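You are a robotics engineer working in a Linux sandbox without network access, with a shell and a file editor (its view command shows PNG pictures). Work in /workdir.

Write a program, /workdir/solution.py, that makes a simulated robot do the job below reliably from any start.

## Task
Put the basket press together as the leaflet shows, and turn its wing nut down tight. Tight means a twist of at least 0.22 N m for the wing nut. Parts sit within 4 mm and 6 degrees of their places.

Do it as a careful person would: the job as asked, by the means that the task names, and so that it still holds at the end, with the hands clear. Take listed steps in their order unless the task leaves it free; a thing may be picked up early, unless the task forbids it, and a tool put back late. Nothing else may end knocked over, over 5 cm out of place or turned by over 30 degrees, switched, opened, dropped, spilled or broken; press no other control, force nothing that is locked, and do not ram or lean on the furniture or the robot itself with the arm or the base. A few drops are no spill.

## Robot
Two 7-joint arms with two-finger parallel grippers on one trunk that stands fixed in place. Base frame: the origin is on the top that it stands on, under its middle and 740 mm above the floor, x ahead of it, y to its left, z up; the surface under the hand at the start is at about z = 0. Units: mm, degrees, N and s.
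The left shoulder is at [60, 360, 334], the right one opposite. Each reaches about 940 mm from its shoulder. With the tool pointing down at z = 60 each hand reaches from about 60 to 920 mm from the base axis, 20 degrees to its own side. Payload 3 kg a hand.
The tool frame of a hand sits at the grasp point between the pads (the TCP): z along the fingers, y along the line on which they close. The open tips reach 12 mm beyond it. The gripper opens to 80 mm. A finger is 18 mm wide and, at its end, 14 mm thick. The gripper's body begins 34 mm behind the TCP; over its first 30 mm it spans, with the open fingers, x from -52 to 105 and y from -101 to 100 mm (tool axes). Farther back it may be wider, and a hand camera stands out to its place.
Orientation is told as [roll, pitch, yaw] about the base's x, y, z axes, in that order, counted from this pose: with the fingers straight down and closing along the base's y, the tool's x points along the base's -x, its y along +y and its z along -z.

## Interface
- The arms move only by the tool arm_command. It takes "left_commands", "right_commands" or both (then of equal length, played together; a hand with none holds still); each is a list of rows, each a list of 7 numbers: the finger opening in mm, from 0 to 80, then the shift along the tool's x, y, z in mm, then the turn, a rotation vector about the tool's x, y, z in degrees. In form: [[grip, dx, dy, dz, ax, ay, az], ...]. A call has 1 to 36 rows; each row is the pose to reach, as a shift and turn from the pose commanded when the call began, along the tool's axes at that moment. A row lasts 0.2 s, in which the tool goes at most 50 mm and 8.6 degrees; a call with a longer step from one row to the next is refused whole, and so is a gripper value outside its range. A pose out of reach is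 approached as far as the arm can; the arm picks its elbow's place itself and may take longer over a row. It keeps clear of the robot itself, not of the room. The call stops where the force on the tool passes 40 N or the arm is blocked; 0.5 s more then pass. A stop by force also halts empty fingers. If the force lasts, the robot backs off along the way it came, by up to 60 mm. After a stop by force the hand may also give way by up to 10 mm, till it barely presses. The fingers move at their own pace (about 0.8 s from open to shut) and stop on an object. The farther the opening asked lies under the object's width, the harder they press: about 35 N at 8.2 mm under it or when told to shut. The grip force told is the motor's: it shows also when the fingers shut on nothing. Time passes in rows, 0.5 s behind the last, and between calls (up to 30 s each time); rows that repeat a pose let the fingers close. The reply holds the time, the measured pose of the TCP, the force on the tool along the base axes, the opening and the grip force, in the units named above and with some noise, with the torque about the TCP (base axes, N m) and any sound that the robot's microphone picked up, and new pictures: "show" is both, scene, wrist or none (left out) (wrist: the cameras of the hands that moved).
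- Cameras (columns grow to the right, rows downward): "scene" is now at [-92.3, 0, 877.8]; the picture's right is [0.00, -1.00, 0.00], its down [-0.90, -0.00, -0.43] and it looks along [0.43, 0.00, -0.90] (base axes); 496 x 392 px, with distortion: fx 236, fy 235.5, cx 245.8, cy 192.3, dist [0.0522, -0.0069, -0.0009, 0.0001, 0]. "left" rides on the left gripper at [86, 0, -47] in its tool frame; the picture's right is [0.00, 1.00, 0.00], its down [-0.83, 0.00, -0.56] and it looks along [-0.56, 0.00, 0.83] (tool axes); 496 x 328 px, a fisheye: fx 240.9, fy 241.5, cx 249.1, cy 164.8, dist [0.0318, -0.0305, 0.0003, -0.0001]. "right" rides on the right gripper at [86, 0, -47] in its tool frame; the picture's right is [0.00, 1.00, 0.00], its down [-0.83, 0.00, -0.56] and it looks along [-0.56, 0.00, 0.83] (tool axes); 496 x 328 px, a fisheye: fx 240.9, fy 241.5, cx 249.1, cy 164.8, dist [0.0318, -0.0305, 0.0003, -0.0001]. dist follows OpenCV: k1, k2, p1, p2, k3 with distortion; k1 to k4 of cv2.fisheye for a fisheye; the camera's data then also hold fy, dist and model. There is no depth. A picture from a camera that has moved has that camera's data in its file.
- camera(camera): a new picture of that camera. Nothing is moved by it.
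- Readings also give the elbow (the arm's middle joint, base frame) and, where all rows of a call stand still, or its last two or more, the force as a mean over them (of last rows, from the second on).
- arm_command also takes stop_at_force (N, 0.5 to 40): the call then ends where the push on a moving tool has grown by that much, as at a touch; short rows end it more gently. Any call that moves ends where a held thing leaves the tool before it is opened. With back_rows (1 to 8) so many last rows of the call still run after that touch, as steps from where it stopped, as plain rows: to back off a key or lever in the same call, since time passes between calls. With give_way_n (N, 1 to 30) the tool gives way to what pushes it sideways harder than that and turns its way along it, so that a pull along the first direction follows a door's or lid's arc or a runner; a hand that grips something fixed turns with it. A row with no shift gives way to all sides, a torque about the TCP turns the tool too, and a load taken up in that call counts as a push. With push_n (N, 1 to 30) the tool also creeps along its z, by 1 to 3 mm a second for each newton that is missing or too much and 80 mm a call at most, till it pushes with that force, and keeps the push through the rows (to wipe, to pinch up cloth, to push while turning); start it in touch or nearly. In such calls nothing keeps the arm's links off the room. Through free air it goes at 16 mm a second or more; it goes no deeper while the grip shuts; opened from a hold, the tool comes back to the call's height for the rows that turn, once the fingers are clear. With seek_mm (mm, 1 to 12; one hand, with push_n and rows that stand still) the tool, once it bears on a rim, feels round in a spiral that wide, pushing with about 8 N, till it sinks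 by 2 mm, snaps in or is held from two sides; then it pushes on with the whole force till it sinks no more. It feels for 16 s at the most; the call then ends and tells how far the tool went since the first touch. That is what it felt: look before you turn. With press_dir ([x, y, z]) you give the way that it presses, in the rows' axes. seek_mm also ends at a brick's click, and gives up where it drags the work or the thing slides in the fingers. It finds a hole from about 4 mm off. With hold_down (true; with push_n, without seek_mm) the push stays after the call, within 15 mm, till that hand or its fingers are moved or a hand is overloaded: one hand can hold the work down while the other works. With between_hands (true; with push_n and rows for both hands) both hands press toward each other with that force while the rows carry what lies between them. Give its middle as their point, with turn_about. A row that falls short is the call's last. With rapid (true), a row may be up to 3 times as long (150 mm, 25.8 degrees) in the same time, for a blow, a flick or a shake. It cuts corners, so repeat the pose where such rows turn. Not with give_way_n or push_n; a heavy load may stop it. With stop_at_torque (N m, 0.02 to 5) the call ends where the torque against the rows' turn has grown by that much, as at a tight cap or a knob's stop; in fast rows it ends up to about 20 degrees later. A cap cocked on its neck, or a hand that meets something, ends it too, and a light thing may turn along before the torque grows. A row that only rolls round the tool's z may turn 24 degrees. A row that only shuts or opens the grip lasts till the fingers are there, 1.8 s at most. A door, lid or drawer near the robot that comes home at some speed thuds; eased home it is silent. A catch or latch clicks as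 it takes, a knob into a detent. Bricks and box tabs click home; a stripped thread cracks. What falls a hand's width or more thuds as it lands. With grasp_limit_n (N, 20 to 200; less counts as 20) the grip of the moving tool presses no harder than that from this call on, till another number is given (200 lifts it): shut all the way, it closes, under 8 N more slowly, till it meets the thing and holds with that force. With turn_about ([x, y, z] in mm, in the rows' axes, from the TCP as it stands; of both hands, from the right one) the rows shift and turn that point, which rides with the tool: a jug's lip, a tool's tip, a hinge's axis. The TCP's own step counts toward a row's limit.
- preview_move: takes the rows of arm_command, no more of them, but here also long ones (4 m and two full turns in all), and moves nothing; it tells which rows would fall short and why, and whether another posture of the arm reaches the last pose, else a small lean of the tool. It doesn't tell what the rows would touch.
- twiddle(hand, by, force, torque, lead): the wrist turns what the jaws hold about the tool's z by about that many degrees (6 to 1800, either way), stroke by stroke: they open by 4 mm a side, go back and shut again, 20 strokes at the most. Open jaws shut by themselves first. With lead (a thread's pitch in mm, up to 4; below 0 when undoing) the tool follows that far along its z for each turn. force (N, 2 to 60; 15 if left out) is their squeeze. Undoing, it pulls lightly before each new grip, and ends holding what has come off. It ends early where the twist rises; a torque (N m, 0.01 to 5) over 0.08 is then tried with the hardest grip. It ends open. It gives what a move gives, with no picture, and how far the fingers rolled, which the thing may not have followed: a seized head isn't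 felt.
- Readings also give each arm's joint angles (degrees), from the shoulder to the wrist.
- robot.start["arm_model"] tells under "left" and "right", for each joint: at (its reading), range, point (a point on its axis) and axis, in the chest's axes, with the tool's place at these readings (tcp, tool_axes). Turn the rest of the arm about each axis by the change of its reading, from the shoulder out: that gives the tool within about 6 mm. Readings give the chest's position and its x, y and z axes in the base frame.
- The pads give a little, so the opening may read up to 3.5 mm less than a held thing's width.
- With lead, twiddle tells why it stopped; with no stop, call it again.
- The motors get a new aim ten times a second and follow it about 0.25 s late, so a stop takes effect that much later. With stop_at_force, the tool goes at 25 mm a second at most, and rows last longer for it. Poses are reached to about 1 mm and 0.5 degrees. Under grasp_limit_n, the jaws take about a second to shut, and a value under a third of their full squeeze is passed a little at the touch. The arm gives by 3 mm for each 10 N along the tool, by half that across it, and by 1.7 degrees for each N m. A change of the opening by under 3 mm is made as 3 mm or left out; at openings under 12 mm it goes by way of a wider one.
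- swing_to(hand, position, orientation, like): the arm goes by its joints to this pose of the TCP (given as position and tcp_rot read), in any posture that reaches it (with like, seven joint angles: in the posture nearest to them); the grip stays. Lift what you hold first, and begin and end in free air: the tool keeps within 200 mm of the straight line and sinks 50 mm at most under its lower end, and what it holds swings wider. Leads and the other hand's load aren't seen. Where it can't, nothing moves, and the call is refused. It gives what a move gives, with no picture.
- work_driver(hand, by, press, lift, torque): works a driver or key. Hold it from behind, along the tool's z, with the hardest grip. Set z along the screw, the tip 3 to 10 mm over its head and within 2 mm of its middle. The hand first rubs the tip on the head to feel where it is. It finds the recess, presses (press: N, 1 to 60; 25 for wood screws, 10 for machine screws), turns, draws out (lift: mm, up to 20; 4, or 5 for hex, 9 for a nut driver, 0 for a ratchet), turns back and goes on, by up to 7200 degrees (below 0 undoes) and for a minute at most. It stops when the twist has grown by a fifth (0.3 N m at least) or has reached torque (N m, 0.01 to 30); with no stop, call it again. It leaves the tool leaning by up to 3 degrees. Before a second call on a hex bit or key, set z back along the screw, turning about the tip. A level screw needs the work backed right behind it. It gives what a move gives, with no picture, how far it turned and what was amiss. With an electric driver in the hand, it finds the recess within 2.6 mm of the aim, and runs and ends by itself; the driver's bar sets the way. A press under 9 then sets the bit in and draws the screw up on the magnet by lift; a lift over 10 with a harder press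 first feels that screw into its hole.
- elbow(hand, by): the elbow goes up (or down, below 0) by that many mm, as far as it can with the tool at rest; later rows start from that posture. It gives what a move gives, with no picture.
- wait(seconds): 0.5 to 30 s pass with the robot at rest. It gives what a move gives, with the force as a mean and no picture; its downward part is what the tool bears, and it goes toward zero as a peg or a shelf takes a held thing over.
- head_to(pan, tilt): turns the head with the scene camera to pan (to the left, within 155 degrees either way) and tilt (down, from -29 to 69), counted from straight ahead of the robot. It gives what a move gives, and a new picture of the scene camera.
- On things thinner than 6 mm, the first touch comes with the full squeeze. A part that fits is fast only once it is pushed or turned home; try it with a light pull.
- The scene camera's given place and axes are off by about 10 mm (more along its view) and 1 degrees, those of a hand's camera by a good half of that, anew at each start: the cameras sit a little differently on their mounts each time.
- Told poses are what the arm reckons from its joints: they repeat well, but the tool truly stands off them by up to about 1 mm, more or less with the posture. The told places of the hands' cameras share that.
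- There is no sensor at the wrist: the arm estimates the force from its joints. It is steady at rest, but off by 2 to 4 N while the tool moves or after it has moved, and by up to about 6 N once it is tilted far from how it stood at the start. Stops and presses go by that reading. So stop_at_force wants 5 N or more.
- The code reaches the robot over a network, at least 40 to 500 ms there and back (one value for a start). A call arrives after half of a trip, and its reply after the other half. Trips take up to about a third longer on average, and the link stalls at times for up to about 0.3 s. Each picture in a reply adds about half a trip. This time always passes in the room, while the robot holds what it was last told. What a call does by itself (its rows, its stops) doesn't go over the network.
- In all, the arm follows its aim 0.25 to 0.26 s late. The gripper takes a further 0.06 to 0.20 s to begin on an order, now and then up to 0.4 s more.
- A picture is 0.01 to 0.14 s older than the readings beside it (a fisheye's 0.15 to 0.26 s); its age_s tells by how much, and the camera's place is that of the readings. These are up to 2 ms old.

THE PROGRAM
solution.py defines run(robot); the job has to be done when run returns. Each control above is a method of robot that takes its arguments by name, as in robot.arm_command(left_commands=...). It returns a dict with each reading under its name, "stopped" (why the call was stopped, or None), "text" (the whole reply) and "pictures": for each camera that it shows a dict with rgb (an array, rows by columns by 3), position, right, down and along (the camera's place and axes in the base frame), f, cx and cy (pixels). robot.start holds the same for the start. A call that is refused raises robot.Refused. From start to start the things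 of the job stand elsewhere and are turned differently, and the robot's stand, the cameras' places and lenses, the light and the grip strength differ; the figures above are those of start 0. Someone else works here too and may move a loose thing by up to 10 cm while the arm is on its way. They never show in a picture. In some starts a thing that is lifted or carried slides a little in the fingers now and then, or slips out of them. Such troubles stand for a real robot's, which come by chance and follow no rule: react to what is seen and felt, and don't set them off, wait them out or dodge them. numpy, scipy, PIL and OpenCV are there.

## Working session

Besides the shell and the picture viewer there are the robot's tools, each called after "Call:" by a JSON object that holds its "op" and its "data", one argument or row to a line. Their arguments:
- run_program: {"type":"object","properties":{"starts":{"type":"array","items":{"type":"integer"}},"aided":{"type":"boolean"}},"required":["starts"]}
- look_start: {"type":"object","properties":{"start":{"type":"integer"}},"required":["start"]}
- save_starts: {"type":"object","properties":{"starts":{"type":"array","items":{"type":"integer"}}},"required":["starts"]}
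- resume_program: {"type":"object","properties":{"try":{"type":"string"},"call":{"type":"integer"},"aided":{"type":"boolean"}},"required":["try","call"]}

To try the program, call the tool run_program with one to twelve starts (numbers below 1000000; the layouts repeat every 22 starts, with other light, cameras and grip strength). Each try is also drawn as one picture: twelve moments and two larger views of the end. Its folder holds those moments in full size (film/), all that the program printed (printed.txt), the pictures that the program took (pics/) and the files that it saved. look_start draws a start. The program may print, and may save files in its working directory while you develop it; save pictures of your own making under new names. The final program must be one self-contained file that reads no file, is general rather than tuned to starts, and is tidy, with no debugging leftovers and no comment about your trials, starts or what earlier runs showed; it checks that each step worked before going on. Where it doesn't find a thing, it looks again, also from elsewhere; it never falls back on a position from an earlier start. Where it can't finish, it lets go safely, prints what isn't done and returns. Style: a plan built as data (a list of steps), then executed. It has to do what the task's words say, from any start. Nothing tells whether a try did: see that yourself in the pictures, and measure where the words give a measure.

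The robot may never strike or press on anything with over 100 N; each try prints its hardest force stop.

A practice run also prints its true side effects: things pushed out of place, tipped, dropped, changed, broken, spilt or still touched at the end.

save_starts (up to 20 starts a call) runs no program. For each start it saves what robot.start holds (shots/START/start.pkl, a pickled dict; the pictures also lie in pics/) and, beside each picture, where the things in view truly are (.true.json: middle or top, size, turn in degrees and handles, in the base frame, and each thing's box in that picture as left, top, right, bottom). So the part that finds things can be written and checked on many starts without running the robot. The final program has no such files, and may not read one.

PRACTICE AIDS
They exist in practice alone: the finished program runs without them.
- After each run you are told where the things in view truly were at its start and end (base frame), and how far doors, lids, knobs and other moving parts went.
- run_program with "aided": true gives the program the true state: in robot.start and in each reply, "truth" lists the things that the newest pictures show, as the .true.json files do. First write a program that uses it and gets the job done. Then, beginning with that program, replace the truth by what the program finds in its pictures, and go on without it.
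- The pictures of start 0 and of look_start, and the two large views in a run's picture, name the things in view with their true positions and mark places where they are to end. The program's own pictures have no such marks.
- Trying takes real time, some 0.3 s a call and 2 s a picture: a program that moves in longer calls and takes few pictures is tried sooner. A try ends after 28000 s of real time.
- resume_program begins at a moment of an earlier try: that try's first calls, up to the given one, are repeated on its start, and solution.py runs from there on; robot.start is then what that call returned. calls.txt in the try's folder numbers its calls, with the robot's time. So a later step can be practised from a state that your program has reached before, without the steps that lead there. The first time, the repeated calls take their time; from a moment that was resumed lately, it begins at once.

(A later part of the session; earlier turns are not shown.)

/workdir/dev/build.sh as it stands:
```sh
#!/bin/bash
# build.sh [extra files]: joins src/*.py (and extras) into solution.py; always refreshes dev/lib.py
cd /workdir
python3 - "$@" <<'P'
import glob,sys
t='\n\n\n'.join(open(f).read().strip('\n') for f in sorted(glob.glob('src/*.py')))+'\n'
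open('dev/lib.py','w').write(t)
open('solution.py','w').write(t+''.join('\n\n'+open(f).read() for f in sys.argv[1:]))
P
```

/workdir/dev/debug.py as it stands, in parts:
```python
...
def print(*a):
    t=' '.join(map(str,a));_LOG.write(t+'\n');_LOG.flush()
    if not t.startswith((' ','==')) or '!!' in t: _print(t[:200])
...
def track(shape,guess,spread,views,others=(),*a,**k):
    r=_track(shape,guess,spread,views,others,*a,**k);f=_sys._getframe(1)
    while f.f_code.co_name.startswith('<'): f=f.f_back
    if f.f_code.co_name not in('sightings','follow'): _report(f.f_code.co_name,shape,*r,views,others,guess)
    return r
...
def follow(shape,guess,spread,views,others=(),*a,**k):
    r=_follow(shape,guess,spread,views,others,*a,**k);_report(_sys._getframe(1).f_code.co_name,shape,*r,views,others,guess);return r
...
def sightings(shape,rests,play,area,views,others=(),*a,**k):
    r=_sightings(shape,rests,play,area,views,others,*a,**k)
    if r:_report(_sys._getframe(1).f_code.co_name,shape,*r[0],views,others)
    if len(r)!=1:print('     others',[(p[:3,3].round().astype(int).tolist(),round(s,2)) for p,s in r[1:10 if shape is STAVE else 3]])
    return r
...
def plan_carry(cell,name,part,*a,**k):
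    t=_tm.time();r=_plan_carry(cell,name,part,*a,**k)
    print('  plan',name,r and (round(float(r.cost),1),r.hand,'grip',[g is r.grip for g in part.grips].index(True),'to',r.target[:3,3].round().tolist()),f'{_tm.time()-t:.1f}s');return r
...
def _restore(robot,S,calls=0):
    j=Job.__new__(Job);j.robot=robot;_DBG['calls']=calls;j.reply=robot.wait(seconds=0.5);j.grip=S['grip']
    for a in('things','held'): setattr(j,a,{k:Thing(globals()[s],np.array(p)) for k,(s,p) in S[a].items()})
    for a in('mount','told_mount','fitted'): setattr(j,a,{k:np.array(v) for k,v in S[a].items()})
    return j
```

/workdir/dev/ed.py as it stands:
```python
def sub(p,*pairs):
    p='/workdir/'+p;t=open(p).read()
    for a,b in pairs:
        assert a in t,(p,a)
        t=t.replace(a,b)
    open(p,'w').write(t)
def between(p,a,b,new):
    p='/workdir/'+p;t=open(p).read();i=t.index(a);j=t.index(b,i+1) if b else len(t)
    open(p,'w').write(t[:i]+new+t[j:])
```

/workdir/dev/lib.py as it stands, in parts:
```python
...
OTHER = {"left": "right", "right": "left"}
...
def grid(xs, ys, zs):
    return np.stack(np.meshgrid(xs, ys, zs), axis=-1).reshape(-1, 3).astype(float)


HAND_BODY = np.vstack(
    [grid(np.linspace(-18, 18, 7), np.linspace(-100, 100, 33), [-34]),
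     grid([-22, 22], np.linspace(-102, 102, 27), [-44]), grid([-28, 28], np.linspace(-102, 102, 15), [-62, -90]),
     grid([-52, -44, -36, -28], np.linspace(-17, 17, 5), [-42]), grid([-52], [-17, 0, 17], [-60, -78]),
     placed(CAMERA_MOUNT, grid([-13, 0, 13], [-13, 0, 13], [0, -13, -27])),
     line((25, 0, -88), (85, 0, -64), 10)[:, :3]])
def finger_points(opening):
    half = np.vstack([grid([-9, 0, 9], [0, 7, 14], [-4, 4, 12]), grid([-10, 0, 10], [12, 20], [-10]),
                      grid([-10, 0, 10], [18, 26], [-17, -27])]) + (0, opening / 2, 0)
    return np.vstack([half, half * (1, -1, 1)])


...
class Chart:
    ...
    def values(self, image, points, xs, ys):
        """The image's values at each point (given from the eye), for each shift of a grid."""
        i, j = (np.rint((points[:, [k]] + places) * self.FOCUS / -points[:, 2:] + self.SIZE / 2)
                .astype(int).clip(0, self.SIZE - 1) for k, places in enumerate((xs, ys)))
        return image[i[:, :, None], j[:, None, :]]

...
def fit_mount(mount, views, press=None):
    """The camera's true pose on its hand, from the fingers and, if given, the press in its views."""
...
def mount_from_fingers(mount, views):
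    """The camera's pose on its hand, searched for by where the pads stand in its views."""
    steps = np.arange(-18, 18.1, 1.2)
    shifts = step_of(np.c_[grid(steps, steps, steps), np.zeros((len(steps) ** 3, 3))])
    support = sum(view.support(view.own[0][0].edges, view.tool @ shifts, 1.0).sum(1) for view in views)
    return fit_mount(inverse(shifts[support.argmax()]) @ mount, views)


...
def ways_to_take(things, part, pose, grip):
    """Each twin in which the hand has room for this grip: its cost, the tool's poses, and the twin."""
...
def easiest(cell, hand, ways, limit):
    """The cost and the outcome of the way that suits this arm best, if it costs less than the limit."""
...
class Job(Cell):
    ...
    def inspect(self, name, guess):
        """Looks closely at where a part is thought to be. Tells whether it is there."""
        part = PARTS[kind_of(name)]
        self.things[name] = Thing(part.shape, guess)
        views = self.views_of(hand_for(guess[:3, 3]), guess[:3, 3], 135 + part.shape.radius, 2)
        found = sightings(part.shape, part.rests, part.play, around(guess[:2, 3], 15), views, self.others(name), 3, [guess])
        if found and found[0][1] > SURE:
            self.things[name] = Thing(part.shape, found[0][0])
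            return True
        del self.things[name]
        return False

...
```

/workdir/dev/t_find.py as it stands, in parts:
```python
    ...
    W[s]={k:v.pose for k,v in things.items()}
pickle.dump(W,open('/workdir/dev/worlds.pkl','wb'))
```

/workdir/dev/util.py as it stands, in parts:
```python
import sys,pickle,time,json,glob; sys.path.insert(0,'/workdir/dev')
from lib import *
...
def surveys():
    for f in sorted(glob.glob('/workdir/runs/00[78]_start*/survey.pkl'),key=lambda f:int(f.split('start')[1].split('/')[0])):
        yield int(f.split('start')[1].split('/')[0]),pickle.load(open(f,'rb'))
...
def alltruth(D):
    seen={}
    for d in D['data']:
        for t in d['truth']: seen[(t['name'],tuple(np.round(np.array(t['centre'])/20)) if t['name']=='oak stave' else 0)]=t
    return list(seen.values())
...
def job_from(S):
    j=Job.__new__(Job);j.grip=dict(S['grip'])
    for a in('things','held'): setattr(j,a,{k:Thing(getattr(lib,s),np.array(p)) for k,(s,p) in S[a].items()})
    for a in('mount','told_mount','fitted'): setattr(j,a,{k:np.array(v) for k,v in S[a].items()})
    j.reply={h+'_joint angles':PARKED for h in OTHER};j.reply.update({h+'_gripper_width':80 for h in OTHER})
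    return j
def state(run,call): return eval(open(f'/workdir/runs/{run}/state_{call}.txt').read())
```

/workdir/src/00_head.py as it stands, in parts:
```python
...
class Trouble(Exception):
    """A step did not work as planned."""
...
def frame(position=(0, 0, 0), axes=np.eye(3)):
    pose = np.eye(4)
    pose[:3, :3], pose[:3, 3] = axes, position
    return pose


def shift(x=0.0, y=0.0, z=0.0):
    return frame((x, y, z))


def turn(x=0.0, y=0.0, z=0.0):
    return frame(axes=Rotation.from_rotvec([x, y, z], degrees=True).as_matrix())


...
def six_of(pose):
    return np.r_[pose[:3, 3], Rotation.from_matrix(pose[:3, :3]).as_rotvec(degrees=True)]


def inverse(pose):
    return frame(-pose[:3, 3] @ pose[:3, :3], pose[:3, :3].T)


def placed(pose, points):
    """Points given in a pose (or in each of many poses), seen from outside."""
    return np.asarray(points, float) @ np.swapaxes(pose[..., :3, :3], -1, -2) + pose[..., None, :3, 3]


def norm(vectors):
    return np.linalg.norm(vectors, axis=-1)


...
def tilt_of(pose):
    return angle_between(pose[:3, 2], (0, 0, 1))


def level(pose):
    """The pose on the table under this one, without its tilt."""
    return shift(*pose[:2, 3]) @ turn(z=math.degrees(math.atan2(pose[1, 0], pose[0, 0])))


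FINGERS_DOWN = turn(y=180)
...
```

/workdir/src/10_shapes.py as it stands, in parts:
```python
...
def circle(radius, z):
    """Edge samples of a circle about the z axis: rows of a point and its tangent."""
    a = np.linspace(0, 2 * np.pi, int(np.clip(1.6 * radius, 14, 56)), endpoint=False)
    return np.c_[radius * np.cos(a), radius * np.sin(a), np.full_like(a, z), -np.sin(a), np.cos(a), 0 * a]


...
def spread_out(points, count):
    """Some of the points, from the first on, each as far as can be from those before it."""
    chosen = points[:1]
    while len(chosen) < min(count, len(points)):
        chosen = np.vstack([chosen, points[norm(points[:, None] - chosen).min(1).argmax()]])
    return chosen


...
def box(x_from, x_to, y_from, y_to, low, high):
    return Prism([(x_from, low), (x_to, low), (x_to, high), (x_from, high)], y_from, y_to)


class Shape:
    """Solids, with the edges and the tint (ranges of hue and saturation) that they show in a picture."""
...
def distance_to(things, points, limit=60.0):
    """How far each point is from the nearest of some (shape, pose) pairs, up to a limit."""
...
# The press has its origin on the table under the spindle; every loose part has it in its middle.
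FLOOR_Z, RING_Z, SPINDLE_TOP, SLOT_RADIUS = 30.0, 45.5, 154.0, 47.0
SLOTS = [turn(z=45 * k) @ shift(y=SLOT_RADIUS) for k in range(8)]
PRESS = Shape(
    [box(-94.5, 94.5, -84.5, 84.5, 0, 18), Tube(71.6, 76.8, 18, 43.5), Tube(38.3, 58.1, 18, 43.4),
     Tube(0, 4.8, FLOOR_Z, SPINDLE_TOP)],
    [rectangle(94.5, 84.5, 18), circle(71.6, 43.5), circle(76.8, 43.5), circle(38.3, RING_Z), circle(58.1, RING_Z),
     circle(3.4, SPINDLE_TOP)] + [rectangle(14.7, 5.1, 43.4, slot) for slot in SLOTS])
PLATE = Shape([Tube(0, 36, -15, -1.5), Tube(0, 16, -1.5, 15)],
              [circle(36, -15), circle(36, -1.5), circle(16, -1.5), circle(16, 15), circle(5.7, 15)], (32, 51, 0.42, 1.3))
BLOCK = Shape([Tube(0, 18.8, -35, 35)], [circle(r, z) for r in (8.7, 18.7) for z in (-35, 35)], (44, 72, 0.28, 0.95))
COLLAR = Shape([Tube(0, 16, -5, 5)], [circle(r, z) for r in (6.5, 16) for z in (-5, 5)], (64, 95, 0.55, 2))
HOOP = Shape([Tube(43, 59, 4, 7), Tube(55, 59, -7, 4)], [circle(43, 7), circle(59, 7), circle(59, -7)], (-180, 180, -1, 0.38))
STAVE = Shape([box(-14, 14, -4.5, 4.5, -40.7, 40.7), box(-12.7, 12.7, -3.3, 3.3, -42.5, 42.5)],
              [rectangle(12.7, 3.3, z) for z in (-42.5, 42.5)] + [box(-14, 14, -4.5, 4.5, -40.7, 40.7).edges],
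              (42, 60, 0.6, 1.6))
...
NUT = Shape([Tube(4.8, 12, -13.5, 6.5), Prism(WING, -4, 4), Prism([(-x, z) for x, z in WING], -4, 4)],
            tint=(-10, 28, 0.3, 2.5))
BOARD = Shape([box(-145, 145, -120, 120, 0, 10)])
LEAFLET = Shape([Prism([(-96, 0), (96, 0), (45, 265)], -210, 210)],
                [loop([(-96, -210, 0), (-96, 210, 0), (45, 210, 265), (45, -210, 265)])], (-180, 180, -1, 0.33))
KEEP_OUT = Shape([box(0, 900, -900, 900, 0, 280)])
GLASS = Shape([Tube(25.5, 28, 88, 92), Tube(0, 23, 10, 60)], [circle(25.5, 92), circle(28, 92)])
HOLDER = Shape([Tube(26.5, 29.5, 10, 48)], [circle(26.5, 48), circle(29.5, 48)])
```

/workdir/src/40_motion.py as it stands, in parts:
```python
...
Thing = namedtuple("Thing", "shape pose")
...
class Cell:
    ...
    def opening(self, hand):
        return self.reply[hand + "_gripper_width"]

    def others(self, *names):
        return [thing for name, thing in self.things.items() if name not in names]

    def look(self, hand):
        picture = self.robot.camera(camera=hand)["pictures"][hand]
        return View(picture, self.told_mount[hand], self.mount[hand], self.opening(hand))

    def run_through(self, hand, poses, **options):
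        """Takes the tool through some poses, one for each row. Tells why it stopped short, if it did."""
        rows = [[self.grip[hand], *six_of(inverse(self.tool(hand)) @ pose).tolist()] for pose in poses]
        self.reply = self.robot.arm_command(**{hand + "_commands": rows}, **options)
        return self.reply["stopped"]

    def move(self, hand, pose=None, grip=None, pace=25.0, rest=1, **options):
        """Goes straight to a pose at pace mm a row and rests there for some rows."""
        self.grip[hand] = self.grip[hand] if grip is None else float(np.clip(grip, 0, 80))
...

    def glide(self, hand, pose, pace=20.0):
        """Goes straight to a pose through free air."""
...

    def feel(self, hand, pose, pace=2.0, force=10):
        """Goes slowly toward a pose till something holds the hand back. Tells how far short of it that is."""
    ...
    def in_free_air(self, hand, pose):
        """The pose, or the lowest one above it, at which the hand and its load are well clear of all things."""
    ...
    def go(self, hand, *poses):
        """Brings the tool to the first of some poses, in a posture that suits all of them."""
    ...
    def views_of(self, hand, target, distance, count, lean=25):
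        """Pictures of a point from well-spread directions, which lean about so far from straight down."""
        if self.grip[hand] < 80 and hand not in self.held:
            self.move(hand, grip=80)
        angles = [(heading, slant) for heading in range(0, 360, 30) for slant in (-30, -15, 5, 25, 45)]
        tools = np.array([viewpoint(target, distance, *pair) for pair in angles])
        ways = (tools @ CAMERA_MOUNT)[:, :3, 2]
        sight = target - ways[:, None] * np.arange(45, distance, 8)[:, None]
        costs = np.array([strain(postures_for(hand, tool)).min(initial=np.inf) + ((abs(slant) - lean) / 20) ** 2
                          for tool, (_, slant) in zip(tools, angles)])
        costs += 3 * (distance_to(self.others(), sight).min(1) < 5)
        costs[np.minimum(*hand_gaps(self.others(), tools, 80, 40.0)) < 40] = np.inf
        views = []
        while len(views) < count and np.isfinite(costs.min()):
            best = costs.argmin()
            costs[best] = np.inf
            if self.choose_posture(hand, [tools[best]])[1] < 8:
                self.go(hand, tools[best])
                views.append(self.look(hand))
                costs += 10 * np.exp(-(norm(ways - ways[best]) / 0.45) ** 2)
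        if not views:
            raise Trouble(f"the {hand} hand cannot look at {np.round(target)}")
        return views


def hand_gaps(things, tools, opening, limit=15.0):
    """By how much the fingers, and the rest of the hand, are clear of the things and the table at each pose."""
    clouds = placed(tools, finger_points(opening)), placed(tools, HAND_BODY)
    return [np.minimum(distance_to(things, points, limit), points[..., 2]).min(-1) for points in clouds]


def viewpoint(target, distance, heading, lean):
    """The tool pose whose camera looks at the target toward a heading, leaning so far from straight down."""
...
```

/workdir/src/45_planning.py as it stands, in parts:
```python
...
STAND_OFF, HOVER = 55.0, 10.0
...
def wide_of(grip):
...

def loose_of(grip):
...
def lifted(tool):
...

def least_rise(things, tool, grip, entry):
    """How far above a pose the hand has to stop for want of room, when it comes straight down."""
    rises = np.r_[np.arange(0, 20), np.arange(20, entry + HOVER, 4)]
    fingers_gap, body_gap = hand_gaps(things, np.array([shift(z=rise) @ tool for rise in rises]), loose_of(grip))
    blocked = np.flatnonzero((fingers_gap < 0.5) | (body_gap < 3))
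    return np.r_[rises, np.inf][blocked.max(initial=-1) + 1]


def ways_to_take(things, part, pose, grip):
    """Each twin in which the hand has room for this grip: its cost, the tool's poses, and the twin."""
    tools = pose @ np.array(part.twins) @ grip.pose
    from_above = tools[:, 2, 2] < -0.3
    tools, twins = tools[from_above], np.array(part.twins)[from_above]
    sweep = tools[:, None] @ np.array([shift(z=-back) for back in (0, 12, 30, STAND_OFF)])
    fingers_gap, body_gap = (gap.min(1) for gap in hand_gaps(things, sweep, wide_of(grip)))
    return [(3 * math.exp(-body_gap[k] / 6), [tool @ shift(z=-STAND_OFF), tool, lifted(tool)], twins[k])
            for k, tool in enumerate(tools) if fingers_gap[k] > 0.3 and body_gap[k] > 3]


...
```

View /tmp/m1.png

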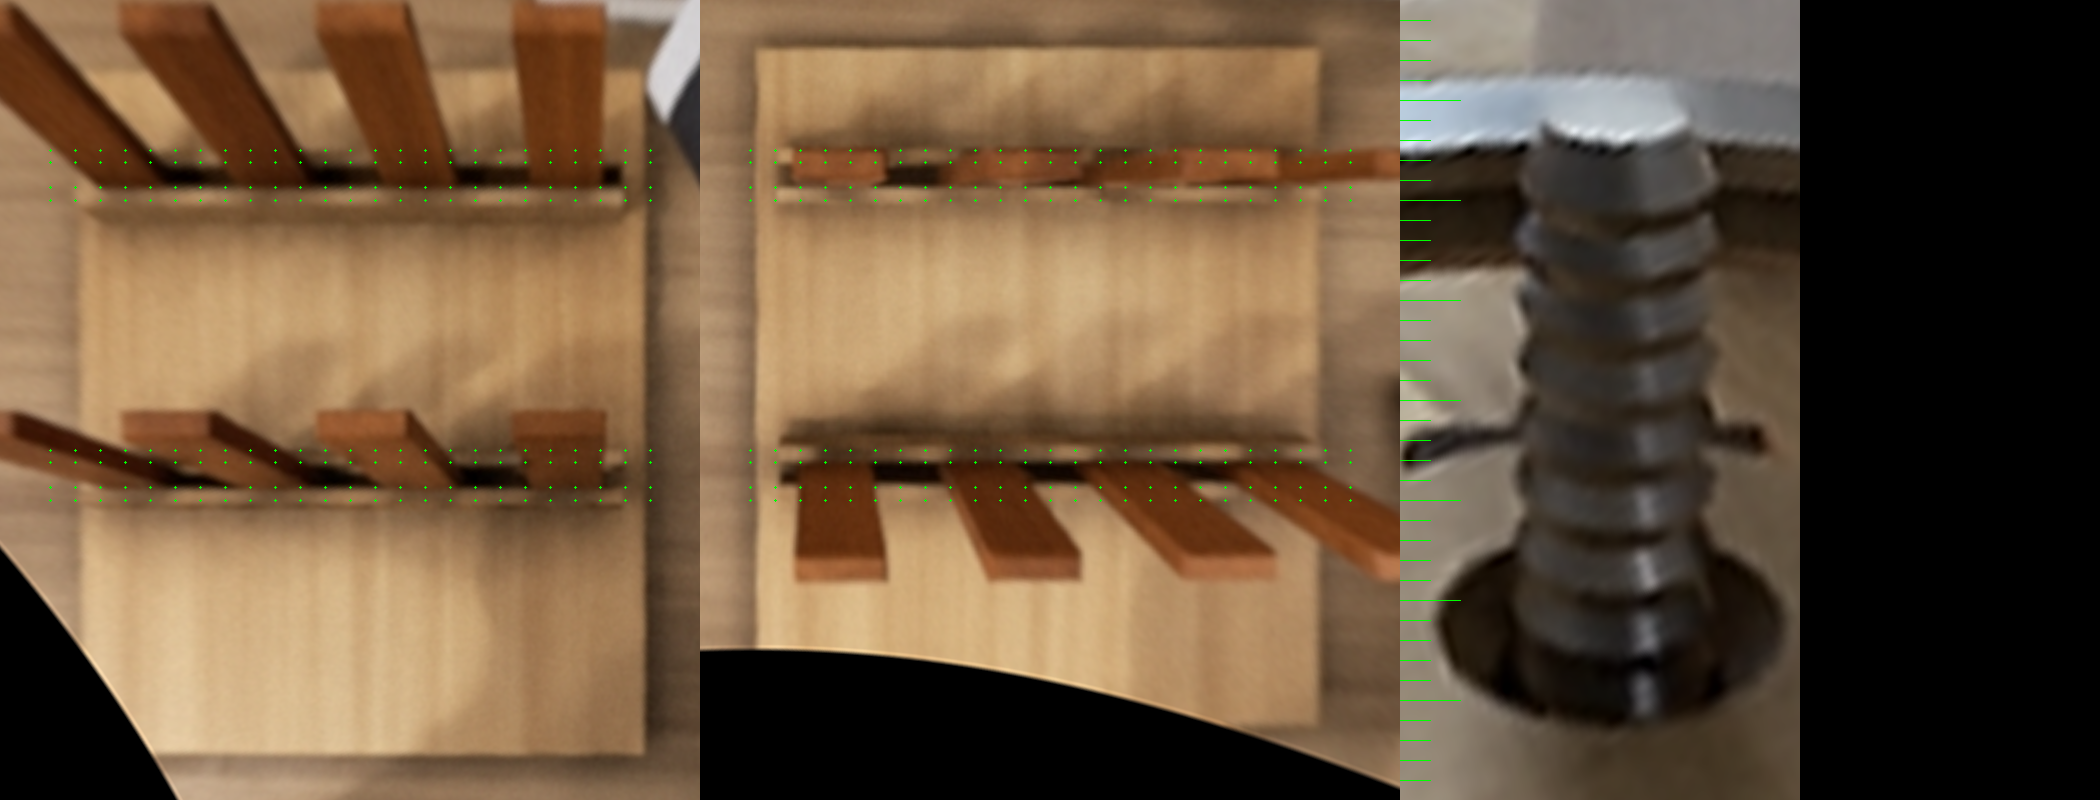

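```bash
cd /workdir && cat > src/35_parts.py <<'E'
# ---------------------------------------------------------------- the parts, and how they can be held

# twins: the turns after which a part looks the same. lies: the ways in which it lies on a flat top.
# play: how far its pose may differ from these. seats: its places on the press.
# entry: how far it slides from its guide's mouth to its seat. push: the finger opening to push it home with.
Part = namedtuple("Part", "shape twins lies play seats entry push grips")
# pose: the tool's, seen from the part. final: whether the part may be fitted with this grip, or only be moved.
Grip = namedtuple("Grip", "pose width cost final")


def spun(step, pose=np.eye(4), whole=360):
    return [turn(z=angle) @ pose for angle in range(0, whole, step)]


def flipped(twins):
    return twins + [turn(y=180) @ twin for twin in twins]


def resting(shape, turns, heights=(0,)):
    """The poses of a shape, turned in these ways, whose lowest point is at one of the heights."""
    return [shift(z=height - placed(pose, shape.surface)[:, 2].min()) @ pose for pose in turns for height in heights]


def grips(at, width, leans, cost=0.0, final=True):
    """Grips that close along the y axis of a pose. The tool leans about that axis, its camera upward if above 0."""
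    return [Grip(at @ turn(y=lean) @ FINGERS_DOWN, width, cost, final) for lean in leans]


UPRIGHT, ACROSS = np.eye(4), turn(z=90)
PARTS = {
    "plate": Part(
        PLATE, spun(15), flipped([UPRIGHT]), (3, 3, 4, 7, 7, 0.1), [shift(z=FLOOR_Z + 15)], SPINDLE_TOP - FLOOR_Z, 18,
        grips(shift(z=15.5), 32, [45]) + grips(shift(z=13), 32, [0], 1)),
    "block": Part(
        BLOCK, flipped(spun(15)), [UPRIGHT] + spun(15, turn(y=90), 180), (3, 3, 3, 5, 5, 0.1),
        [shift(z=FLOOR_Z + 65)], SPINDLE_TOP - FLOOR_Z - 30, 18,
        grips(shift(z=26), 38, [0]) + grips(shift(z=15), 38, [45, -45, 75, 90], 1)),
    "stave": Part(
        STAVE, flipped(spun(180)), [way for lie in (UPRIGHT, turn(x=90), turn(y=90)) for way in spun(15, lie, 180)],
        (3, 3, 3, 6, 6, 6), [slot @ shift(z=FLOOR_Z + 42.5) for slot in SLOTS], RING_Z - FLOOR_Z, 0,
        grips(shift(z=42), 9, [0]) + grips(shift(z=42.5), 9, [25, -25], 2) + grips(shift(z=41), 9, [45], 5)
        + grips(ACROSS @ shift(x=11, z=28), 28, [70, 80, 90], final=False)
        + grips(shift(x=15, z=28), 9, [70, 80, 90], final=False)),
    "hoop": Part(
        HOOP, spun(15), [UPRIGHT], (3, 3, 4, 4, 4, 0.1), [shift(z=FLOOR_Z + 81)], 11, 80,
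        grips(shift(y=51, z=10.5), 16, [0]) + grips(shift(y=-51, z=10.5), 16, [0])),
    "collar": Part(
        COLLAR, flipped(spun(15)), [UPRIGHT], (2, 2, 4, 15, 15, 0.1), [shift(z=FLOOR_Z + 105)],
        SPINDLE_TOP - FLOOR_Z - 100, 18, grips(shift(z=9), 32, [0]) + grips(shift(z=12), 32, [25, 45], 2)),
    "nut": Part(
        NUT, spun(180), spun(30, whole=180) + spun(30, turn(x=90)), (3, 3, 4, 12, 12, 12),
        spun(15, shift(z=FLOOR_Z + 123.5), 180), SPINDLE_TOP - FLOOR_Z - 110, None,
        grips(shift(z=2), 24, [0]) + grips(shift(z=8) @ ACROSS, 58, [0], 0.5)
        + grips(shift(x=3, z=3), 24, [20, 35, 50, 65], final=False)
        + grips(shift(z=7) @ ACROSS, 58, [-20, 20, 35, 50, 65], final=False)
        + grips(shift(z=6) @ ACROSS @ shift(x=5), 58, [70, 85, 100, 115], final=False)),
}
E
cat > /tmp/e.py <<'E'
import sys; sys.path.insert(0,'/workdir/dev')
from ed import *
sub('src/10_shapes.py',("LEAFLET = Shape","RACK = Shape(BOARD.solids + [box(x - 2.7, x + 2.7, -110, 110, 10, 24) for x in (-38, -22, 82, 98)], [BOARD.edges])\nLEAFLET = Shape"),
("SLOT_RADIUS = 30.0, 45.5, 154.0, 47.0","SLOT_RADIUS, PITCH = 30.0, 45.5, 154.0, 47.0, 3.0"))
between('src/45_planning.py','def least_rise','def ways_to_take','''def least_rise(things, tool, grip, entry):
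    """How far above a pose the hand has to stop for want of room, when it comes straight down."""
    rises = np.r_[np.arange(0, 20), np.arange(20, entry + HOVER, 4)]
    tools = np.array([shift(z=rise) @ tool for rise in rises])
    fingers_gap, body_gap = hand_gaps(things, tools, (grip.width, loose_of(grip)))
    blocked = np.flatnonzero((fingers_gap < 0.9) | (body_gap < 3))
    return np.r_[rises, np.inf][blocked.max(initial=-1) + 1]


''')
sub('src/45_planning.py',("hand_gaps(things, sweep, wide_of(grip))","hand_gaps(things, sweep, [wide_of(grip)])"))
sub('src/40_motion.py',("tools, 80, 40.0","tools, [80], 40.0"),("def hand_gaps(things, tools, opening,","def hand_gaps(things, tools, openings,"),
("placed(tools, finger_points(opening)), placed(tools, HAND_BODY)","placed(tools, np.vstack([finger_points(opening) for opening in openings])), placed(tools, HAND_BODY)"))
open('/workdir/src/45_planning.py','a').write('''

def free_spots(cell, name):
    """A few well-spread places on the table or on the fittings' board that have room for a part."""
    shape, pose = cell.things[name]
    spots = grid(np.arange(240, 520, 20), np.arange(-440, 121, 20), [0, 10])
    footprint = spots[:, None] + np.vstack([(0, 0, 0), circle(45, 0)[::4, :3]])
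    level_top = abs(np.minimum(distance_to(cell.others(name), footprint + (0, 0, 5)), footprint[..., 2] + 5) - 5) < 1
    room = distance_to(cell.others("board"), spots + (0, 0, 15), 150.0) * level_top.all(1)
    return spread_out(spots[np.argsort(-room)[:min(25, (room > 50).sum())]], 3)
''')
E
python3 /tmp/e.py && cat > src/50_finding.py <<'E'
# ---------------------------------------------------------------- finding things

HALVES = {"right": (90, 630, -630, 0), "left": (90, 630, 0, 630)}
LOOKOUTS = {"right": [(230, -200), (440, -200), (440, -360), (440, -520), (230, -520), (230, -360)],
            "left": [(270, 170), (440, 170), (440, 380), (270, 380)]}
STAVES = [f"stave {k + 1}" for k in range(8)]
FITTINGS = ["plate", "collar", "nut", "hoop", "block"]
SEEN, SURE = 0.25, 0.4


def part_of(name):
    return PARTS[name.split()[0]]


def around(point, reach):
    return point[0] - reach, point[0] + reach, point[1] - reach, point[1] + reach


def hand_for(point):
    return "left" if point[1] > 0 else "right"


class Scout(Cell):
    """Finds out where the things are, and keeps that up to date."""

    def __init__(self, robot):
        super().__init__(robot)
        self.fitted, self.last_seen = {}, {}

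    @property
    def press(self):
        return self.things["press"].pose

    def set_press(self, pose):
        self.things["press"] = Thing(PRESS, pose)
        for name, seat in self.fitted.items():
            self.things[name] = Thing(part_of(name).shape, pose @ seat)

    def find_press(self):
        """Finds the press and the leaflet from high up, and how the cameras truly sit on the hands."""
        self.things["unseen"] = Thing(KEEP_OUT, shift(x=420))
        views = []
        for hand, y in (("left", 40), ("right", -40)):
            new = [self.views_of(hand, (300, y, 0), 430, 1, lean=0)[0]]
            self.go(hand, viewpoint((560, y, 100), 420, 0, 36))
            new.append(self.look(hand))
            self.mount[hand] = mount_from_fingers(self.mount[hand], new)
            views += new
        for name, shape, rests, area in (
                ("press", PRESS, spun(10, whole=180), (120, 480, -270, 180)),
                ("leaflet", LEAFLET, [turn(z=a) for a in range(-8, 9, 2)], (480, 750, -240, 210))):
            pose, score = sightings(shape, rests, (4, 4, 1, 0.1, 0.1, 2), area, views, count=3)[0]
            self.things[name] = Thing(shape, pose)
        del self.things["unseen"]

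    def calibrate(self, hand):
        views = self.views_of(hand, self.press[:3, 3] + (0, 0, 60), 220, 4)
        pose, score = track(PRESS, self.press, (2, 2, 1, 0.1, 0.1, 2), views)
        self.mount[hand] = fit_mount(self.mount[hand], views, pose)
        self.set_press(track(PRESS, pose, (1, 1, 1, 0.1, 0.1, 1), views, rounds=0)[0])

    def look_over(self, hand):
        """Views of one side of the table, and the pose of the board there."""
        views = [self.views_of(hand, (x, y, 20), 280, 1, lean=0)[0] for x, y in LOOKOUTS[hand]]
        board, score = sightings(BOARD, [turn(z=a) for a in range(-12, 13, 3)], (4, 4, 0.3, 0.05, 0.05, 2),
                                 HALVES[hand], views, count=3)[0]
        self.things["beyond the " + hand] = Thing(KEEP_OUT, board @ turn(z=90 * np.sign(board[1, 3])) @ shift(x=400))
        return views, level(board)

    def find_staves(self):
        views, rack = self.look_over("left")
        rest = frame((0, 0, 52.5), rack[:3, :3]) @ ACROSS
        found = sightings(STAVE, [rest], (3, 3, 1, 0.5, 0.5, 0.5), around(rack[:2, 3], 135), views, count=20)
        poses = [pose for pose, score in found[:len(STAVES)] if score > SEEN]
        poses.sort(key=lambda pose: norm((pose - self.press)[:2, 3]))
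        self.things.update({name: Thing(STAVE, pose) for name, pose in zip(STAVES, poses)}, rack=Thing(RACK, rack))

    def find_fittings(self):
        views, board = self.look_over("right")
        for name, shape, least in (("glass", GLASS, 0.45), ("holder", HOLDER, 0.53)):
            found = sightings(shape, [UPRIGHT], (2, 2, 2, 0.1, 0.1, 0.1), (90, 630, -810, -270), views)
            self.things.update({f"{name} {k}": Thing(shape, pose) for k, (pose, score) in enumerate(found)
                                if score > least})
        for name in FITTINGS:
            part = PARTS[name]
            found = sightings(part.shape, resting(part.shape, part.lies, [5]), part.play, HALVES["right"], views,
                              self.others(), 8)
            self.things.update({name: Thing(part.shape, pose) for pose, score in found[:1] if score > SEEN})
        self.things["board"] = Thing(BOARD, board)

    def inspect(self, name, guess):
        """Looks closely at where a part is thought to be. Tells whether it is there."""
        part = part_of(name)
        self.things[name] = Thing(part.shape, guess)
        views = self.views_of(hand_for(guess[:3, 3]), guess[:3, 3], 135 + part.shape.radius, 2)
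        del self.things[name]
        rests = resting(part.shape, part.lies, [placed(guess, part.shape.surface)[:, 2].min().clip(2)])
        found = sightings(part.shape, rests, part.play, around(guess[:2, 3], 15), views, self.others(), 3, [guess])
        self.things.update({name: Thing(part.shape, pose) for pose, score in found[:1] if score > SURE})
        return name in self.things

    def locate(self, name):
        """Finds a loose part: where it was last, else round there, else farther and farther off."""
        part = part_of(name)
        if name in self.things:
            self.last_seen[name] = self.things[name].pose[:2, 3]
            if self.inspect(name, self.things[name].pose):
                return
        last = self.last_seen.get(name, (350, 250 if part.shape is STAVE else -250))
        spots = grid([200, 380, 560], np.arange(-540, 541, 180), [0])[:, :2]
        for spot in [last, *sorted(spots, key=lambda spot: norm(spot - last))]:
            try:
                views = self.views_of(hand_for(spot), (*spot, 20), 300, 3, lean=15)
                found = sightings(part.shape, resting(part.shape, part.lies, [5, 22]), part.play, around(spot, 135),
                                  views, self.others(), 10)
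                if any(self.inspect(name, pose) for pose, score in found[:2] if score > SEEN + 0.05):
                    return
            except Trouble as trouble:
                print(f"While looking for the {name}: {trouble}")
        raise Trouble(f"the {name} is nowhere to be seen")
E
rm src/50_job.py; cat > src/55_job.py <<'E'
# ---------------------------------------------------------------- the job

class Job(Scout):
    """Handles the parts."""

    def take(self, name, carry):
        hand, grip, (shape, pose) = carry.hand, carry.grip, self.things[name]
        tool = pose @ carry.taken @ grip.pose
        self.go(hand, tool @ shift(z=-STAND_OFF), tool, lifted(tool))
        self.move(hand, grip=wide_of(grip), rest=0)
        pose, score = follow(shape, pose, (4, 4, 2, 1.5, 1.5, 3), [self.look(hand)], self.others(name),
                             shift(*pose[:3, 3]))
        if score < 0.35:
            raise Trouble(f"the {name} is no longer where it was")
        tool = pose @ carry.taken @ grip.pose
        self.glide(hand, tool @ shift(z=-35))
        if self.feel(hand, tool, pace=3, force=8) > 4:
            self.move(hand, tool @ shift(z=-STAND_OFF))
            raise Trouble(f"something is in the way of the fingers at the {name}")
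        self.move(hand, grip=0, rest=4)
        tool = self.tool(hand)
        self.held[hand] = Thing(shape, inverse(tool) @ pose @ carry.taken)
        del self.things[name]
        if shape is STAVE:
            # A wiggle keeps the light rack from coming up with the stave.
            self.run_through(hand, [shift(z=0.55 * k) @ tool @ shift(y=1.0 - k // 2 % 2 * 2) for k in range(1, 35)])
        self.move(hand, lifted(tool), pace=6)
        self.check_hold(hand, grip, 3)

    def check_hold(self, hand, grip, swing):
        """Makes sure that the hand still holds its part, and sees how. Returns the view."""
        if not -5 < self.opening(hand) - grip.width < 3:
            raise Trouble("nothing is held as planned")
        view = self.look(hand)
        shape, pose = self.held[hand]
        pose, score = follow(shape, view.tool @ pose, (2.5, 1.5, 2.5, 1.5, swing, 1.5), [view], self.others(), view.tool)
        self.held[hand] = Thing(shape, inverse(view.tool) @ pose)
        return view

    def bring(self, carry, entry):
        tool = carry.target @ carry.grip.pose
        above = shift(z=entry + HOVER) @ tool
        self.go(carry.hand, self.in_free_air(carry.hand, above), above,
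                shift(z=least_rise(self.others(), tool, carry.grip, entry)) @ tool)

    def let_go(self, hand, grip):
        self.move(hand, grip=loose_of(grip), rest=3)
        del self.held[hand]

    def set_down(self, name, carry):
        hand = carry.hand
        self.bring(carry, 0)
        self.check_hold(hand, carry.grip, 5)
        shape, in_hand = self.held[hand]
        tool = carry.target @ inverse(in_hand)
        self.glide(hand, shift(z=6) @ tool, pace=10)
        self.move(hand, shift(z=-3) @ tool, pace=0.8, stop_at_force=6)
        self.let_go(hand, carry.grip)
        self.move(hand, grip=wide_of(carry.grip))
        self.glide(hand, self.tool(hand) @ shift(z=-STAND_OFF), pace=8)
        self.things[name] = Thing(shape, carry.target)

    def aim(self, name, carry, seat):
        hand, grip, part = carry.hand, carry.grip, part_of(name)
        above = shift(z=part.entry + HOVER)
        for swing in (5, 0.5, 0.5):
            view = self.check_hold(hand, grip, swing)
            load = (part.shape, view.tool @ self.held[hand].pose)
            pose, score = track(PRESS, level(self.press), (1.5, 1.5, 1, 0.15, 0.15, 0.5), [view], self.others("press") + [load], 2)
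            self.set_press(pose)
            tool = self.press @ seat @ inverse(self.held[hand].pose)
            error = six_of(inverse(self.tool(hand)) @ above @ tool)
            self.glide(hand, above @ tool, pace=12)
            if norm(error) < 1.5:
                break
        return tool

    def insert(self, name, carry):
        hand, grip, part = carry.hand, carry.grip, part_of(name)
        seat = inverse(self.press) @ carry.target
        self.bring(carry, part.entry)
        for dx, dy in ((0, 0), (0, 0), (3, 0), (-3, 0), (0, 2), (0, -2)):
            self.aim(name, carry, seat)
            tool = self.press @ seat @ shift(dx, dy) @ inverse(self.held[hand].pose)
            rise = min(least_rise(self.others(), tool, grip, part.entry), part.entry - 4)
            inside = max(rise, part.entry - 10)
            if self.feel(hand, shift(z=inside) @ tool, pace=1.5) < 1.5:
                break
            self.glide(hand, self.in_free_air(hand, self.tool(hand)), pace=8)
        else:
            raise Trouble(f"the {name} does not go in")
        if rise < inside:
            self.feel(hand, shift(z=rise + 1) @ tool, pace=4)
        self.let_go(hand, grip)
        self.fitted[name] = seat
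        self.set_press(self.press)

    def push_home(self, name, hand):
        """Pushes a part down with the fingertips, and feels by that whether it sits at the right height."""
        shape, pose = self.things[name]
        top = placed(self.fitted[name], shape.surface)[:, 2].max()
        tool = frame((*pose[:2, 3], 0), self.tool(hand)[:3, :3])
        tool[2, 3] = top - placed(tool, grid([-9, 9], [0], [12]))[:, 2].min()
        above = shift(z=SPINDLE_TOP + 8 - top if shape is HOOP else 8) @ tool
        self.glide(hand, shift(z=above[2, 3] - self.tool(hand)[2, 3]) @ self.tool(hand), pace=8)
        self.move(hand, above, grip=part_of(name).push, rest=4)
        self.feel(hand, shift(z=-6) @ tool, pace=1.2)
        excess = self.tool(hand)[2, 3] - tool[2, 3]
        print("  PUSHED", name, round(excess, 1))
        self.glide(hand, above, pace=8)
        self.glide(hand, above @ shift(z=-STAND_OFF))
        if abs(excess) > 2.5:
            del self.fitted[name]
            self.things[name] = Thing(shape, shift(z=max(excess, 0)) @ pose)
            raise Trouble(f"the {name} is felt {excess:.0f} mm above its seat")

    def plan_fit(self, name):
        part = part_of(name)
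        free = [seat for seat in part.seats if all(norm((seat - other)[:3, 3]) > 5 for other in self.fitted.values())]
        targets = [self.press @ seat @ twin for seat in (free[:1] if part.shape is STAVE else free) for twin in part.twins]
        return plan_carry(self, name, part, [grip for grip in part.grips if grip.final], targets, part.entry)

    def plan_shift(self, name):
        part = part_of(name)
        spots = free_spots(self, name)
        for tilts in ([UPRIGHT], [turn(x=20), turn(y=20)]):
            rests = resting(part.shape, [way for tilt in tilts for way in spun(30, tilt)], [0.2])
            targets = [shift(*spot) @ rest for spot in spots for rest in rests]
            carry = plan_carry(self, name, part, part.grips, targets, 0)
            if carry:
                return carry
        raise Trouble(f"there is no way to take the {name}")

    def pick_up(self, name):
        """Gets a part into a hand so that it can be fitted, if need be by standing it up elsewhere first."""
        for _ in range(3):
            self.locate(name)
            carry = self.plan_fit(name)
            if carry:
                self.take(name, carry)
                return carry
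            carry = self.plan_shift(name)
            self.take(name, carry)
            self.set_down(name, carry)
        raise Trouble(f"the {name} cannot be held so as to fit it")

    def fit(self, name):
        carry = self.pick_up(name)
        self.insert(name, carry)
        self.push_home(name, carry.hand)
E
sed -i 's/j=Job.__new__(Job);/j=Job.__new__(Job);j.last_seen={};/' dev/debug.py dev/util.py
cat >> dev/util.py <<'E'
def world_job(w,upto=None):
    SH=dict(press='PRESS',leaflet='LEAFLET',glass='GLASS',holder='HOLDER',board='BOARD')
    S=dict(things={(f'stave {int(k[-1])+1}' if 'stave' in k else k):(k.split()[0].upper(),level(p) if k in('board','press') else p) for k,p in w.items()},held={},grip={h:80 for h in OTHER},mount={},told_mount={},fitted={})
    j=job_from(S);b=j.things['board'].pose
    j.things['beyond']=Thing(KEEP_OUT,b@turn(z=-90)@shift(x=400))
    return j
E
dev/build.sh && cat > dev/t_plan.py <<'E'
from util import *
W=pickle.load(open('/workdir/dev/worlds.pkl','rb'))
for s in map(int,sys.argv[1].split(',')):
    j=world_job(W[s]) if s in W else job_from(state(f'013_start{s}',sorted(int(f.split('_')[-1][:-4]) for f in glob.glob(f'/workdir/runs/013_start{s}/state_*'))[0]))
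    out=[]
    for n in ['plate','block']+sorted(STAVES,key=lambda n:j.things[n].pose[1,3] if n in j.things else 0)+['hoop','collar','nut']:
        part=part_of(n);t=time.time()
        if n in j.things and (len(sys.argv)<3 or n.split()[0] in sys.argv[2]):
            c=j.plan_fit(n);tag=''
            if not c:
                tag='SHIFT'
                try:c=j.plan_shift(n)
                except Trouble: tag='NONE'+str(j.things[n].pose[:3,3].round())
            out.append(f"{n[:2]}:{tag}"+(f"{c.hand[0]}g{[g is c.grip for g in part.grips].index(True)}/{c.cost:.1f}"+(f'@{c.target[:3,3].round()}t{tilt_of(c.target):.0f}' if tag else '') if c else '')+(f'({time.time()-t:.0f}s)' if time.time()-t>4 else ''))
        j.fitted[n]=[seat for seat in part.seats if all(norm((seat-o)[:3,3])>5 for o in j.fitted.values())][0];j.set_press(j.press)
    print(s,*out,flush=True)
E
cd dev; export OMP_NUM_THREADS=1; (python3 t_plan.py 0,1,2,3,5,7,8 & python3 t_plan.py 9,14,15,16,17,18,19,20; wait)
```

```text
9 pl:rg0/2.0 bl:rg4/4.3 st:lg0/2.5 st:rg0/3.8 st:lg0/2.1 st:rg0/3.1 st:rg2/5.3 st:lg0/2.5 st:rg1/6.8 st:lg0/2.4 ho:rg1/2.1 co:NONE[ 360. -369.   12.] nu:NONE[ 178. -329.   13.]
0 pl:rg0/1.7 bl:rg0/1.9 st:lg0/2.6 st:rg0/3.0 st:rg0/4.2 st:lg0/2.6 st:rg2/5.7 st:lg0/3.0 st:rg1/7.9 st:lg0/3.2 ho:rg1/2.3 co:rg0/2.4 nu:SHIFTrg9/2.7@[ 300. -260.   24.]t0
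14 pl:rg0/1.7 st:lg0/2.6 st:rg0/3.4 st:lg0/2.2 st:rg0/3.6 st:lg0/2.7 st:rg2/5.6 st:lg0/2.6 st:lg1/5.5 ho:rg1/2.2 co:rg1/3.3 nu:NONE[ 172. -365.   10.]
1 pl:rg0/1.4 bl:rg4/3.3 st:lg0/2.7 st:rg0/3.0 st:lg0/3.5 st:lg0/3.5 st:lg0/2.5 st:rg0/3.0 st:rg0/3.6 st:lg0/2.5 ho:rg1/2.4 co:NONE[ 313. -425.   13.] nu:SHIFTrg9/1.5@[ 400. -440.   24.]t0
15 pl:rg0/2.1 bl:rg0/2.2 st:lg0/2.9 st:rg0/3.4 st:lg0/2.9 st:rg0/3.7 st:lg0/2.3 st:rg0/5.1 st:lg0/2.6 st:rg2/6.1 ho:rg1/2.3 co:NONE[ 366. -424.    5.] nu:rg1/10.2
16 pl:rg0/1.6 bl:rg0/1.7 st:rg0/3.3 st:rg0/3.0 st:rg0/3.5 st:lg0/2.4 st:rg0/5.6 st:lg0/2.4 st:rg2/6.2 st:lg0/2.6 ho:rg1/2.3 co:NONE[ 310. -360.   13.] nu:NONE[ 166. -394.   11.]
2 pl:rg0/2.0 bl:rg3/4.6 st:rg0/4.2 st:lg0/2.9 st:lg1/5.9 st:lg0/3.2 st:rg2/6.3 st:lg0/2.7 st:lg1/5.3 st:lg0/3.0 ho:rg1/2.2 co:rg2/5.3 nu:rg1/10.7
3 pl:rg0/1.4 bl:rg0/2.4 st:lg0/2.5 st:lg0/3.2 st:lg0/2.7 st:rg0/3.7 st:lg0/2.3 st:rg0/3.0 st:lg0/2.5 st:rg0/5.1 ho:rg1/2.2 co:NONE[ 389. -447.   10.] nu:NONE[ 169. -492.   12.]
17 pl:rg0/2.4 bl:rg0/1.6 st:lg0/2.7 st:rg0/3.0 st:lg0/2.2 st:rg0/2.9 st:lg0/2.4 st:rg0/4.6 st:lg0/2.4 st:rg1/6.5 ho:rg1/2.1 co:rg0/2.1 nu:SHIFTrg6/9.6@[ 440. -360.   24.]t0
5 pl:rg0/1.6 bl:rg0/1.8 st:rg0/2.7 st:lg0/2.6 st:rg0/3.4 st:lg0/2.1 st:rg0/5.3 st:lg0/2.5 st:rg2/6.3 st:lg0/2.4 ho:rg1/2.0 co:rg1/3.2 nu:NONE[ 164. -226.   10.]
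18 pl:rg0/3.1 bl:rg0/1.8 st:rg0/2.6 st:lg0/2.5 st:rg0/3.1 st:lg0/2.5 st:rg0/4.9 st:lg0/2.7 st:rg2/5.8 st:lg0/2.9 ho:lg1/2.8 co:rg1/3.3 nu:SHIFTrg9/2.8@[ 340. -420.   24.]t0
7 pl:rg0/1.4 st:lg0/2.3 st:lg0/2.5 st:lg0/2.4 st:rg0/3.3 st:lg0/2.5 st:rg0/2.6 st:lg0/2.3 st:rg0/3.5 ho:rg1/2.1 co:rg1/3.0 nu:NONE[ 179. -435.   16.]
19 pl:rg0/1.6 bl:rg0/1.6 st:rg0/2.7 st:lg0/2.7 st:rg0/3.2 st:lg0/2.2 st:rg0/4.3 st:lg0/2.2 st:rg2/5.7 st:lg0/3.0 ho:rg1/2.1 co:NONE[ 352. -351.   12.] nu:rg0/9.8
8 pl:rg0/1.6 bl:rg0/1.8 st:lg0/2.5 st:rg0/2.8 st:lg0/2.1 st:rg0/3.0 st:lg0/2.6 st:rg0/5.0 st:lg0/2.6 st:rg1/6.8 ho:rg1/2.1 co:lg1/7.2 nu:rg0/9.3
20 pl:rg0/1.6 bl:rg1/3.1 st:lg0/3.4 st:rg0/3.4 st:rg0/3.3 st:lg0/3.1 st:rg0/4.2 st:lg0/2.3 st:rg0/6.0 st:lg0/2.6 ho:rg1/2.2 co:rg0/2.2 nu:SHIFTrg9/2.1@[ 260. -280.   24.]t0
```

```bash
cd /workdir && cat > /tmp/e.py <<'E'
import sys; sys.path.insert(0,'/workdir/dev')
from ed import *
sub('src/50_finding.py',('''    def find_press(self):''','''    def set_part(self, name, pose):
        """Notes where a loose part is seen, raised by as much as it seems sunk into what it lies on."""
        shape = part_of(name).shape
        points = placed(pose, shape.surface)
        boards = [thing for thing in self.others() if thing.shape in (BOARD, RACK)]
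        sunk = -min(0, points[:, 2].min(), distance_to(boards, points).min())
        self.things[name] = Thing(shape, shift(z=min(sunk, 5)) @ pose)
        self.last_seen[name] = pose[:2, 3]

    def find_press(self):'''),
("""        self.things.update({name: Thing(part.shape, pose) for pose, score in found[:1] if score > SURE})
""","""        if found and found[0][1] > SURE:
            self.set_part(name, found[0][0])
"""))
sub('src/55_job.py',("""where it was")
        tool = pose @ carry.taken @ grip.pose
""","""where it was")
        self.set_part(name, pose)
        pose = self.things[name].pose
        tool = pose @ carry.taken @ grip.pose
"""))
sub('dev/t_plan.py',("            c=j.plan_fit(n)","            j.set_part(n,j.things[n].pose);c=j.plan_fit(n)"))
E
python3 /tmp/e.py; dev/build.sh; cd dev; export OMP_NUM_THREADS=1; (python3 t_plan.py 0,1,2,3,5,7,8 collar,nut & python3 t_plan.py 9,14,15,16,17,18,19,20 collar,nut; wait)
```

```text
9 co:rg1/3.2 nu:NONE[ 178. -329.   14.]
14 co:rg0/2.1 nu:NONE[ 172. -365.   12.]
15 co:NONE[ 366. -424.    6.] nu:rg0/10.1
0 co:rg0/2.4 nu:SHIFTrg9/2.3@[ 300. -260.   24.]t0
16 co:rg1/3.3 nu:NONE[ 166. -394.   12.]
1 co:rg1/3.2 nu:SHIFTrg9/1.4@[ 400. -440.   24.]t0
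17 co:rg0/2.0 nu:SHIFTrg6/9.7@[ 440. -360.   24.]t0
2 co:rg1/3.3 nu:rg1/11.0
3 co:rg1/3.1 nu:NONE[ 169. -492.   16.]
18 co:rg1/3.2 nu:SHIFTrg9/2.5@[ 340. -420.   24.]t0
5 co:rg0/2.5 nu:rg0/8.7
7 co:rg0/1.8 nu:SHIFTrg4/9.5@[ 380. -440.   24.]t0
19 co:rg1/3.2 nu:rg0/10.0
8 co:rg0/2.5 nu:rg0/9.4
20 co:rg0/2.2 nu:SHIFTrg9/1.9@[ 260. -280.   24.]t0
```

```bash
cd /workdir && cat > /tmp/t7.py <<'E'
import sys; sys.path.insert(0,'/workdir/dev')
from util import *
W=pickle.load(open('/workdir/dev/worlds.pkl','rb'))
T={s:alltruth(D) for s,D in surveys()}
for s,n in [(9,'nut'),(14,'nut'),(16,'nut'),(3,'nut'),(7,'nut'),(17,'nut'),(15,'collar')]:
    j=world_job(W[s]);j.set_part(n,j.things[n].pose);part=part_of(n);P=j.things[n].pose
    for k in ['plate','block','hoop']+(['collar'] if n=='nut' else []): j.things.pop(k,None)
    print(s,n,P[:3,3],'x',P[:3,0],'z',P[:3,2],'board',j.things['board'].pose[:2,3],[(t['centre'],t['tilt'],t['foot_top_z']) for t in T[s] if n in t['name']])
    o=[]
    for k,g in enumerate(part.grips):
        tk=ways_to_take(j.others(),part,P,g)
        o.append(f"g{k}:{len(tk)}"+''.join(f" {h[0]}{easiest(j,h,tk,30)[0]:.0f}" for h in OTHER if tk))
    print('   ',' | '.join(o))
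E
OMP_NUM_THREADS=1 python3 /tmp/t7.py
```

```text
9 nut [ 177.82 -329.3    13.62] x [ 0.51  0.86 -0.  ] z [-0.01  0.01  1.  ] board [ 341.63 -290.94] [([177.0, -328.0, 14.0], 0, [0.0, 27.0])]
    g0:0 | g1:0 | g2:0 | g3:0 | g4:0 | g5:0 | g6:0 | g7:0 | g8:0 | g9:0 | g10:0 | g11:0 | g12:0 | g13:0 | g14:0
14 nut [ 172.36 -364.66   12.38] x [ 0.36 -0.9   0.26] z [-0.93 -0.36  0.04] board [ 340.91 -291.08] [([172.0, -363.0, 12.0], 90, [-7.0, 31.0])]
    g0:0 | g1:0 | g2:0 | g3:0 | g4:0 | g5:0 | g6:0 | g7:0 | g8:0 | g9:0 | g10:0 | g11:0 | g12:0 | g13:0 | g14:0
16 nut [ 166.04 -393.5    12.05] x [ 0.1  -0.96  0.25] z [-1.   -0.1   0.02] board [ 329.98 -302.98] [([168.0, -393.0, 12.0], 90, [-7.0, 31.0])]
    g0:0 | g1:0 | g2:0 | g3:0 | g4:0 | g5:0 | g6:0 | g7:0 | g8:0 | g9:0 | g10:0 | g11:0 | g12:0 | g13:0 | g14:0
3 nut [ 168.74 -492.44   15.81] x [ 0.64 -0.76  0.07] z [-0.74 -0.59  0.33] board [ 339.25 -396.94] [([167.0, -496.0, 14.0], 0, [0.0, 27.0])]
    g0:0 | g1:0 | g2:0 | g3:0 | g4:0 | g5:0 | g6:0 | g7:0 | g8:0 | g9:0 | g10:1 l30 r30 | g11:1 l30 r30 | g12:1 l30 r30 | g13:1 l30 r30 | g14:1 l30 r30
7 nut [ 179.04 -434.5    17.39] x [0.82 0.4  0.41] z [-0.44 -0.01  0.9 ] board [ 338.4  -399.78] [([181.0, -435.0, 18.0], 27, [-9.0, 44.0])]
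    g0:0 | g1:0 | g2:1 l30 r30 | g3:1 l30 r30 | g4:1 l30 r9 | g5:1 l9 r7 | g6:0 | g7:0 | g8:0 | g9:0 | g10:0 | g11:0 | g12:0 | g13:0 | g14:0
17 nut [ 171.05 -394.75   13.76] x [0.07 1.   0.01] z [-0.02 -0.01  1.  ] board [ 345.87 -292.74] [([172.0, -397.0, 14.0], 0, [0.0, 27.0])]
    g0:2 l30 r30 | g1:2 l30 r30 | g2:2 l30 r30 | g3:2 l30 r30 | g4:1 l30 r30 | g5:0 | g6:2 l30 r9 | g7:2 l30 r30 | g8:2 l30 r30 | g9:1 l30 r30 | g10:0 | g11:0 | g12:0 | g13:0 | g14:0
15 collar [ 366.42 -424.4     6.16] x [1.   0.   0.02] z [-0.02  0.01  1.  ] board [ 338.88 -299.58] [([367.0, -425.0, 13.0], 33, [-4.0, 29.0])]
    g0:0 | g1:0 | g2:0
```

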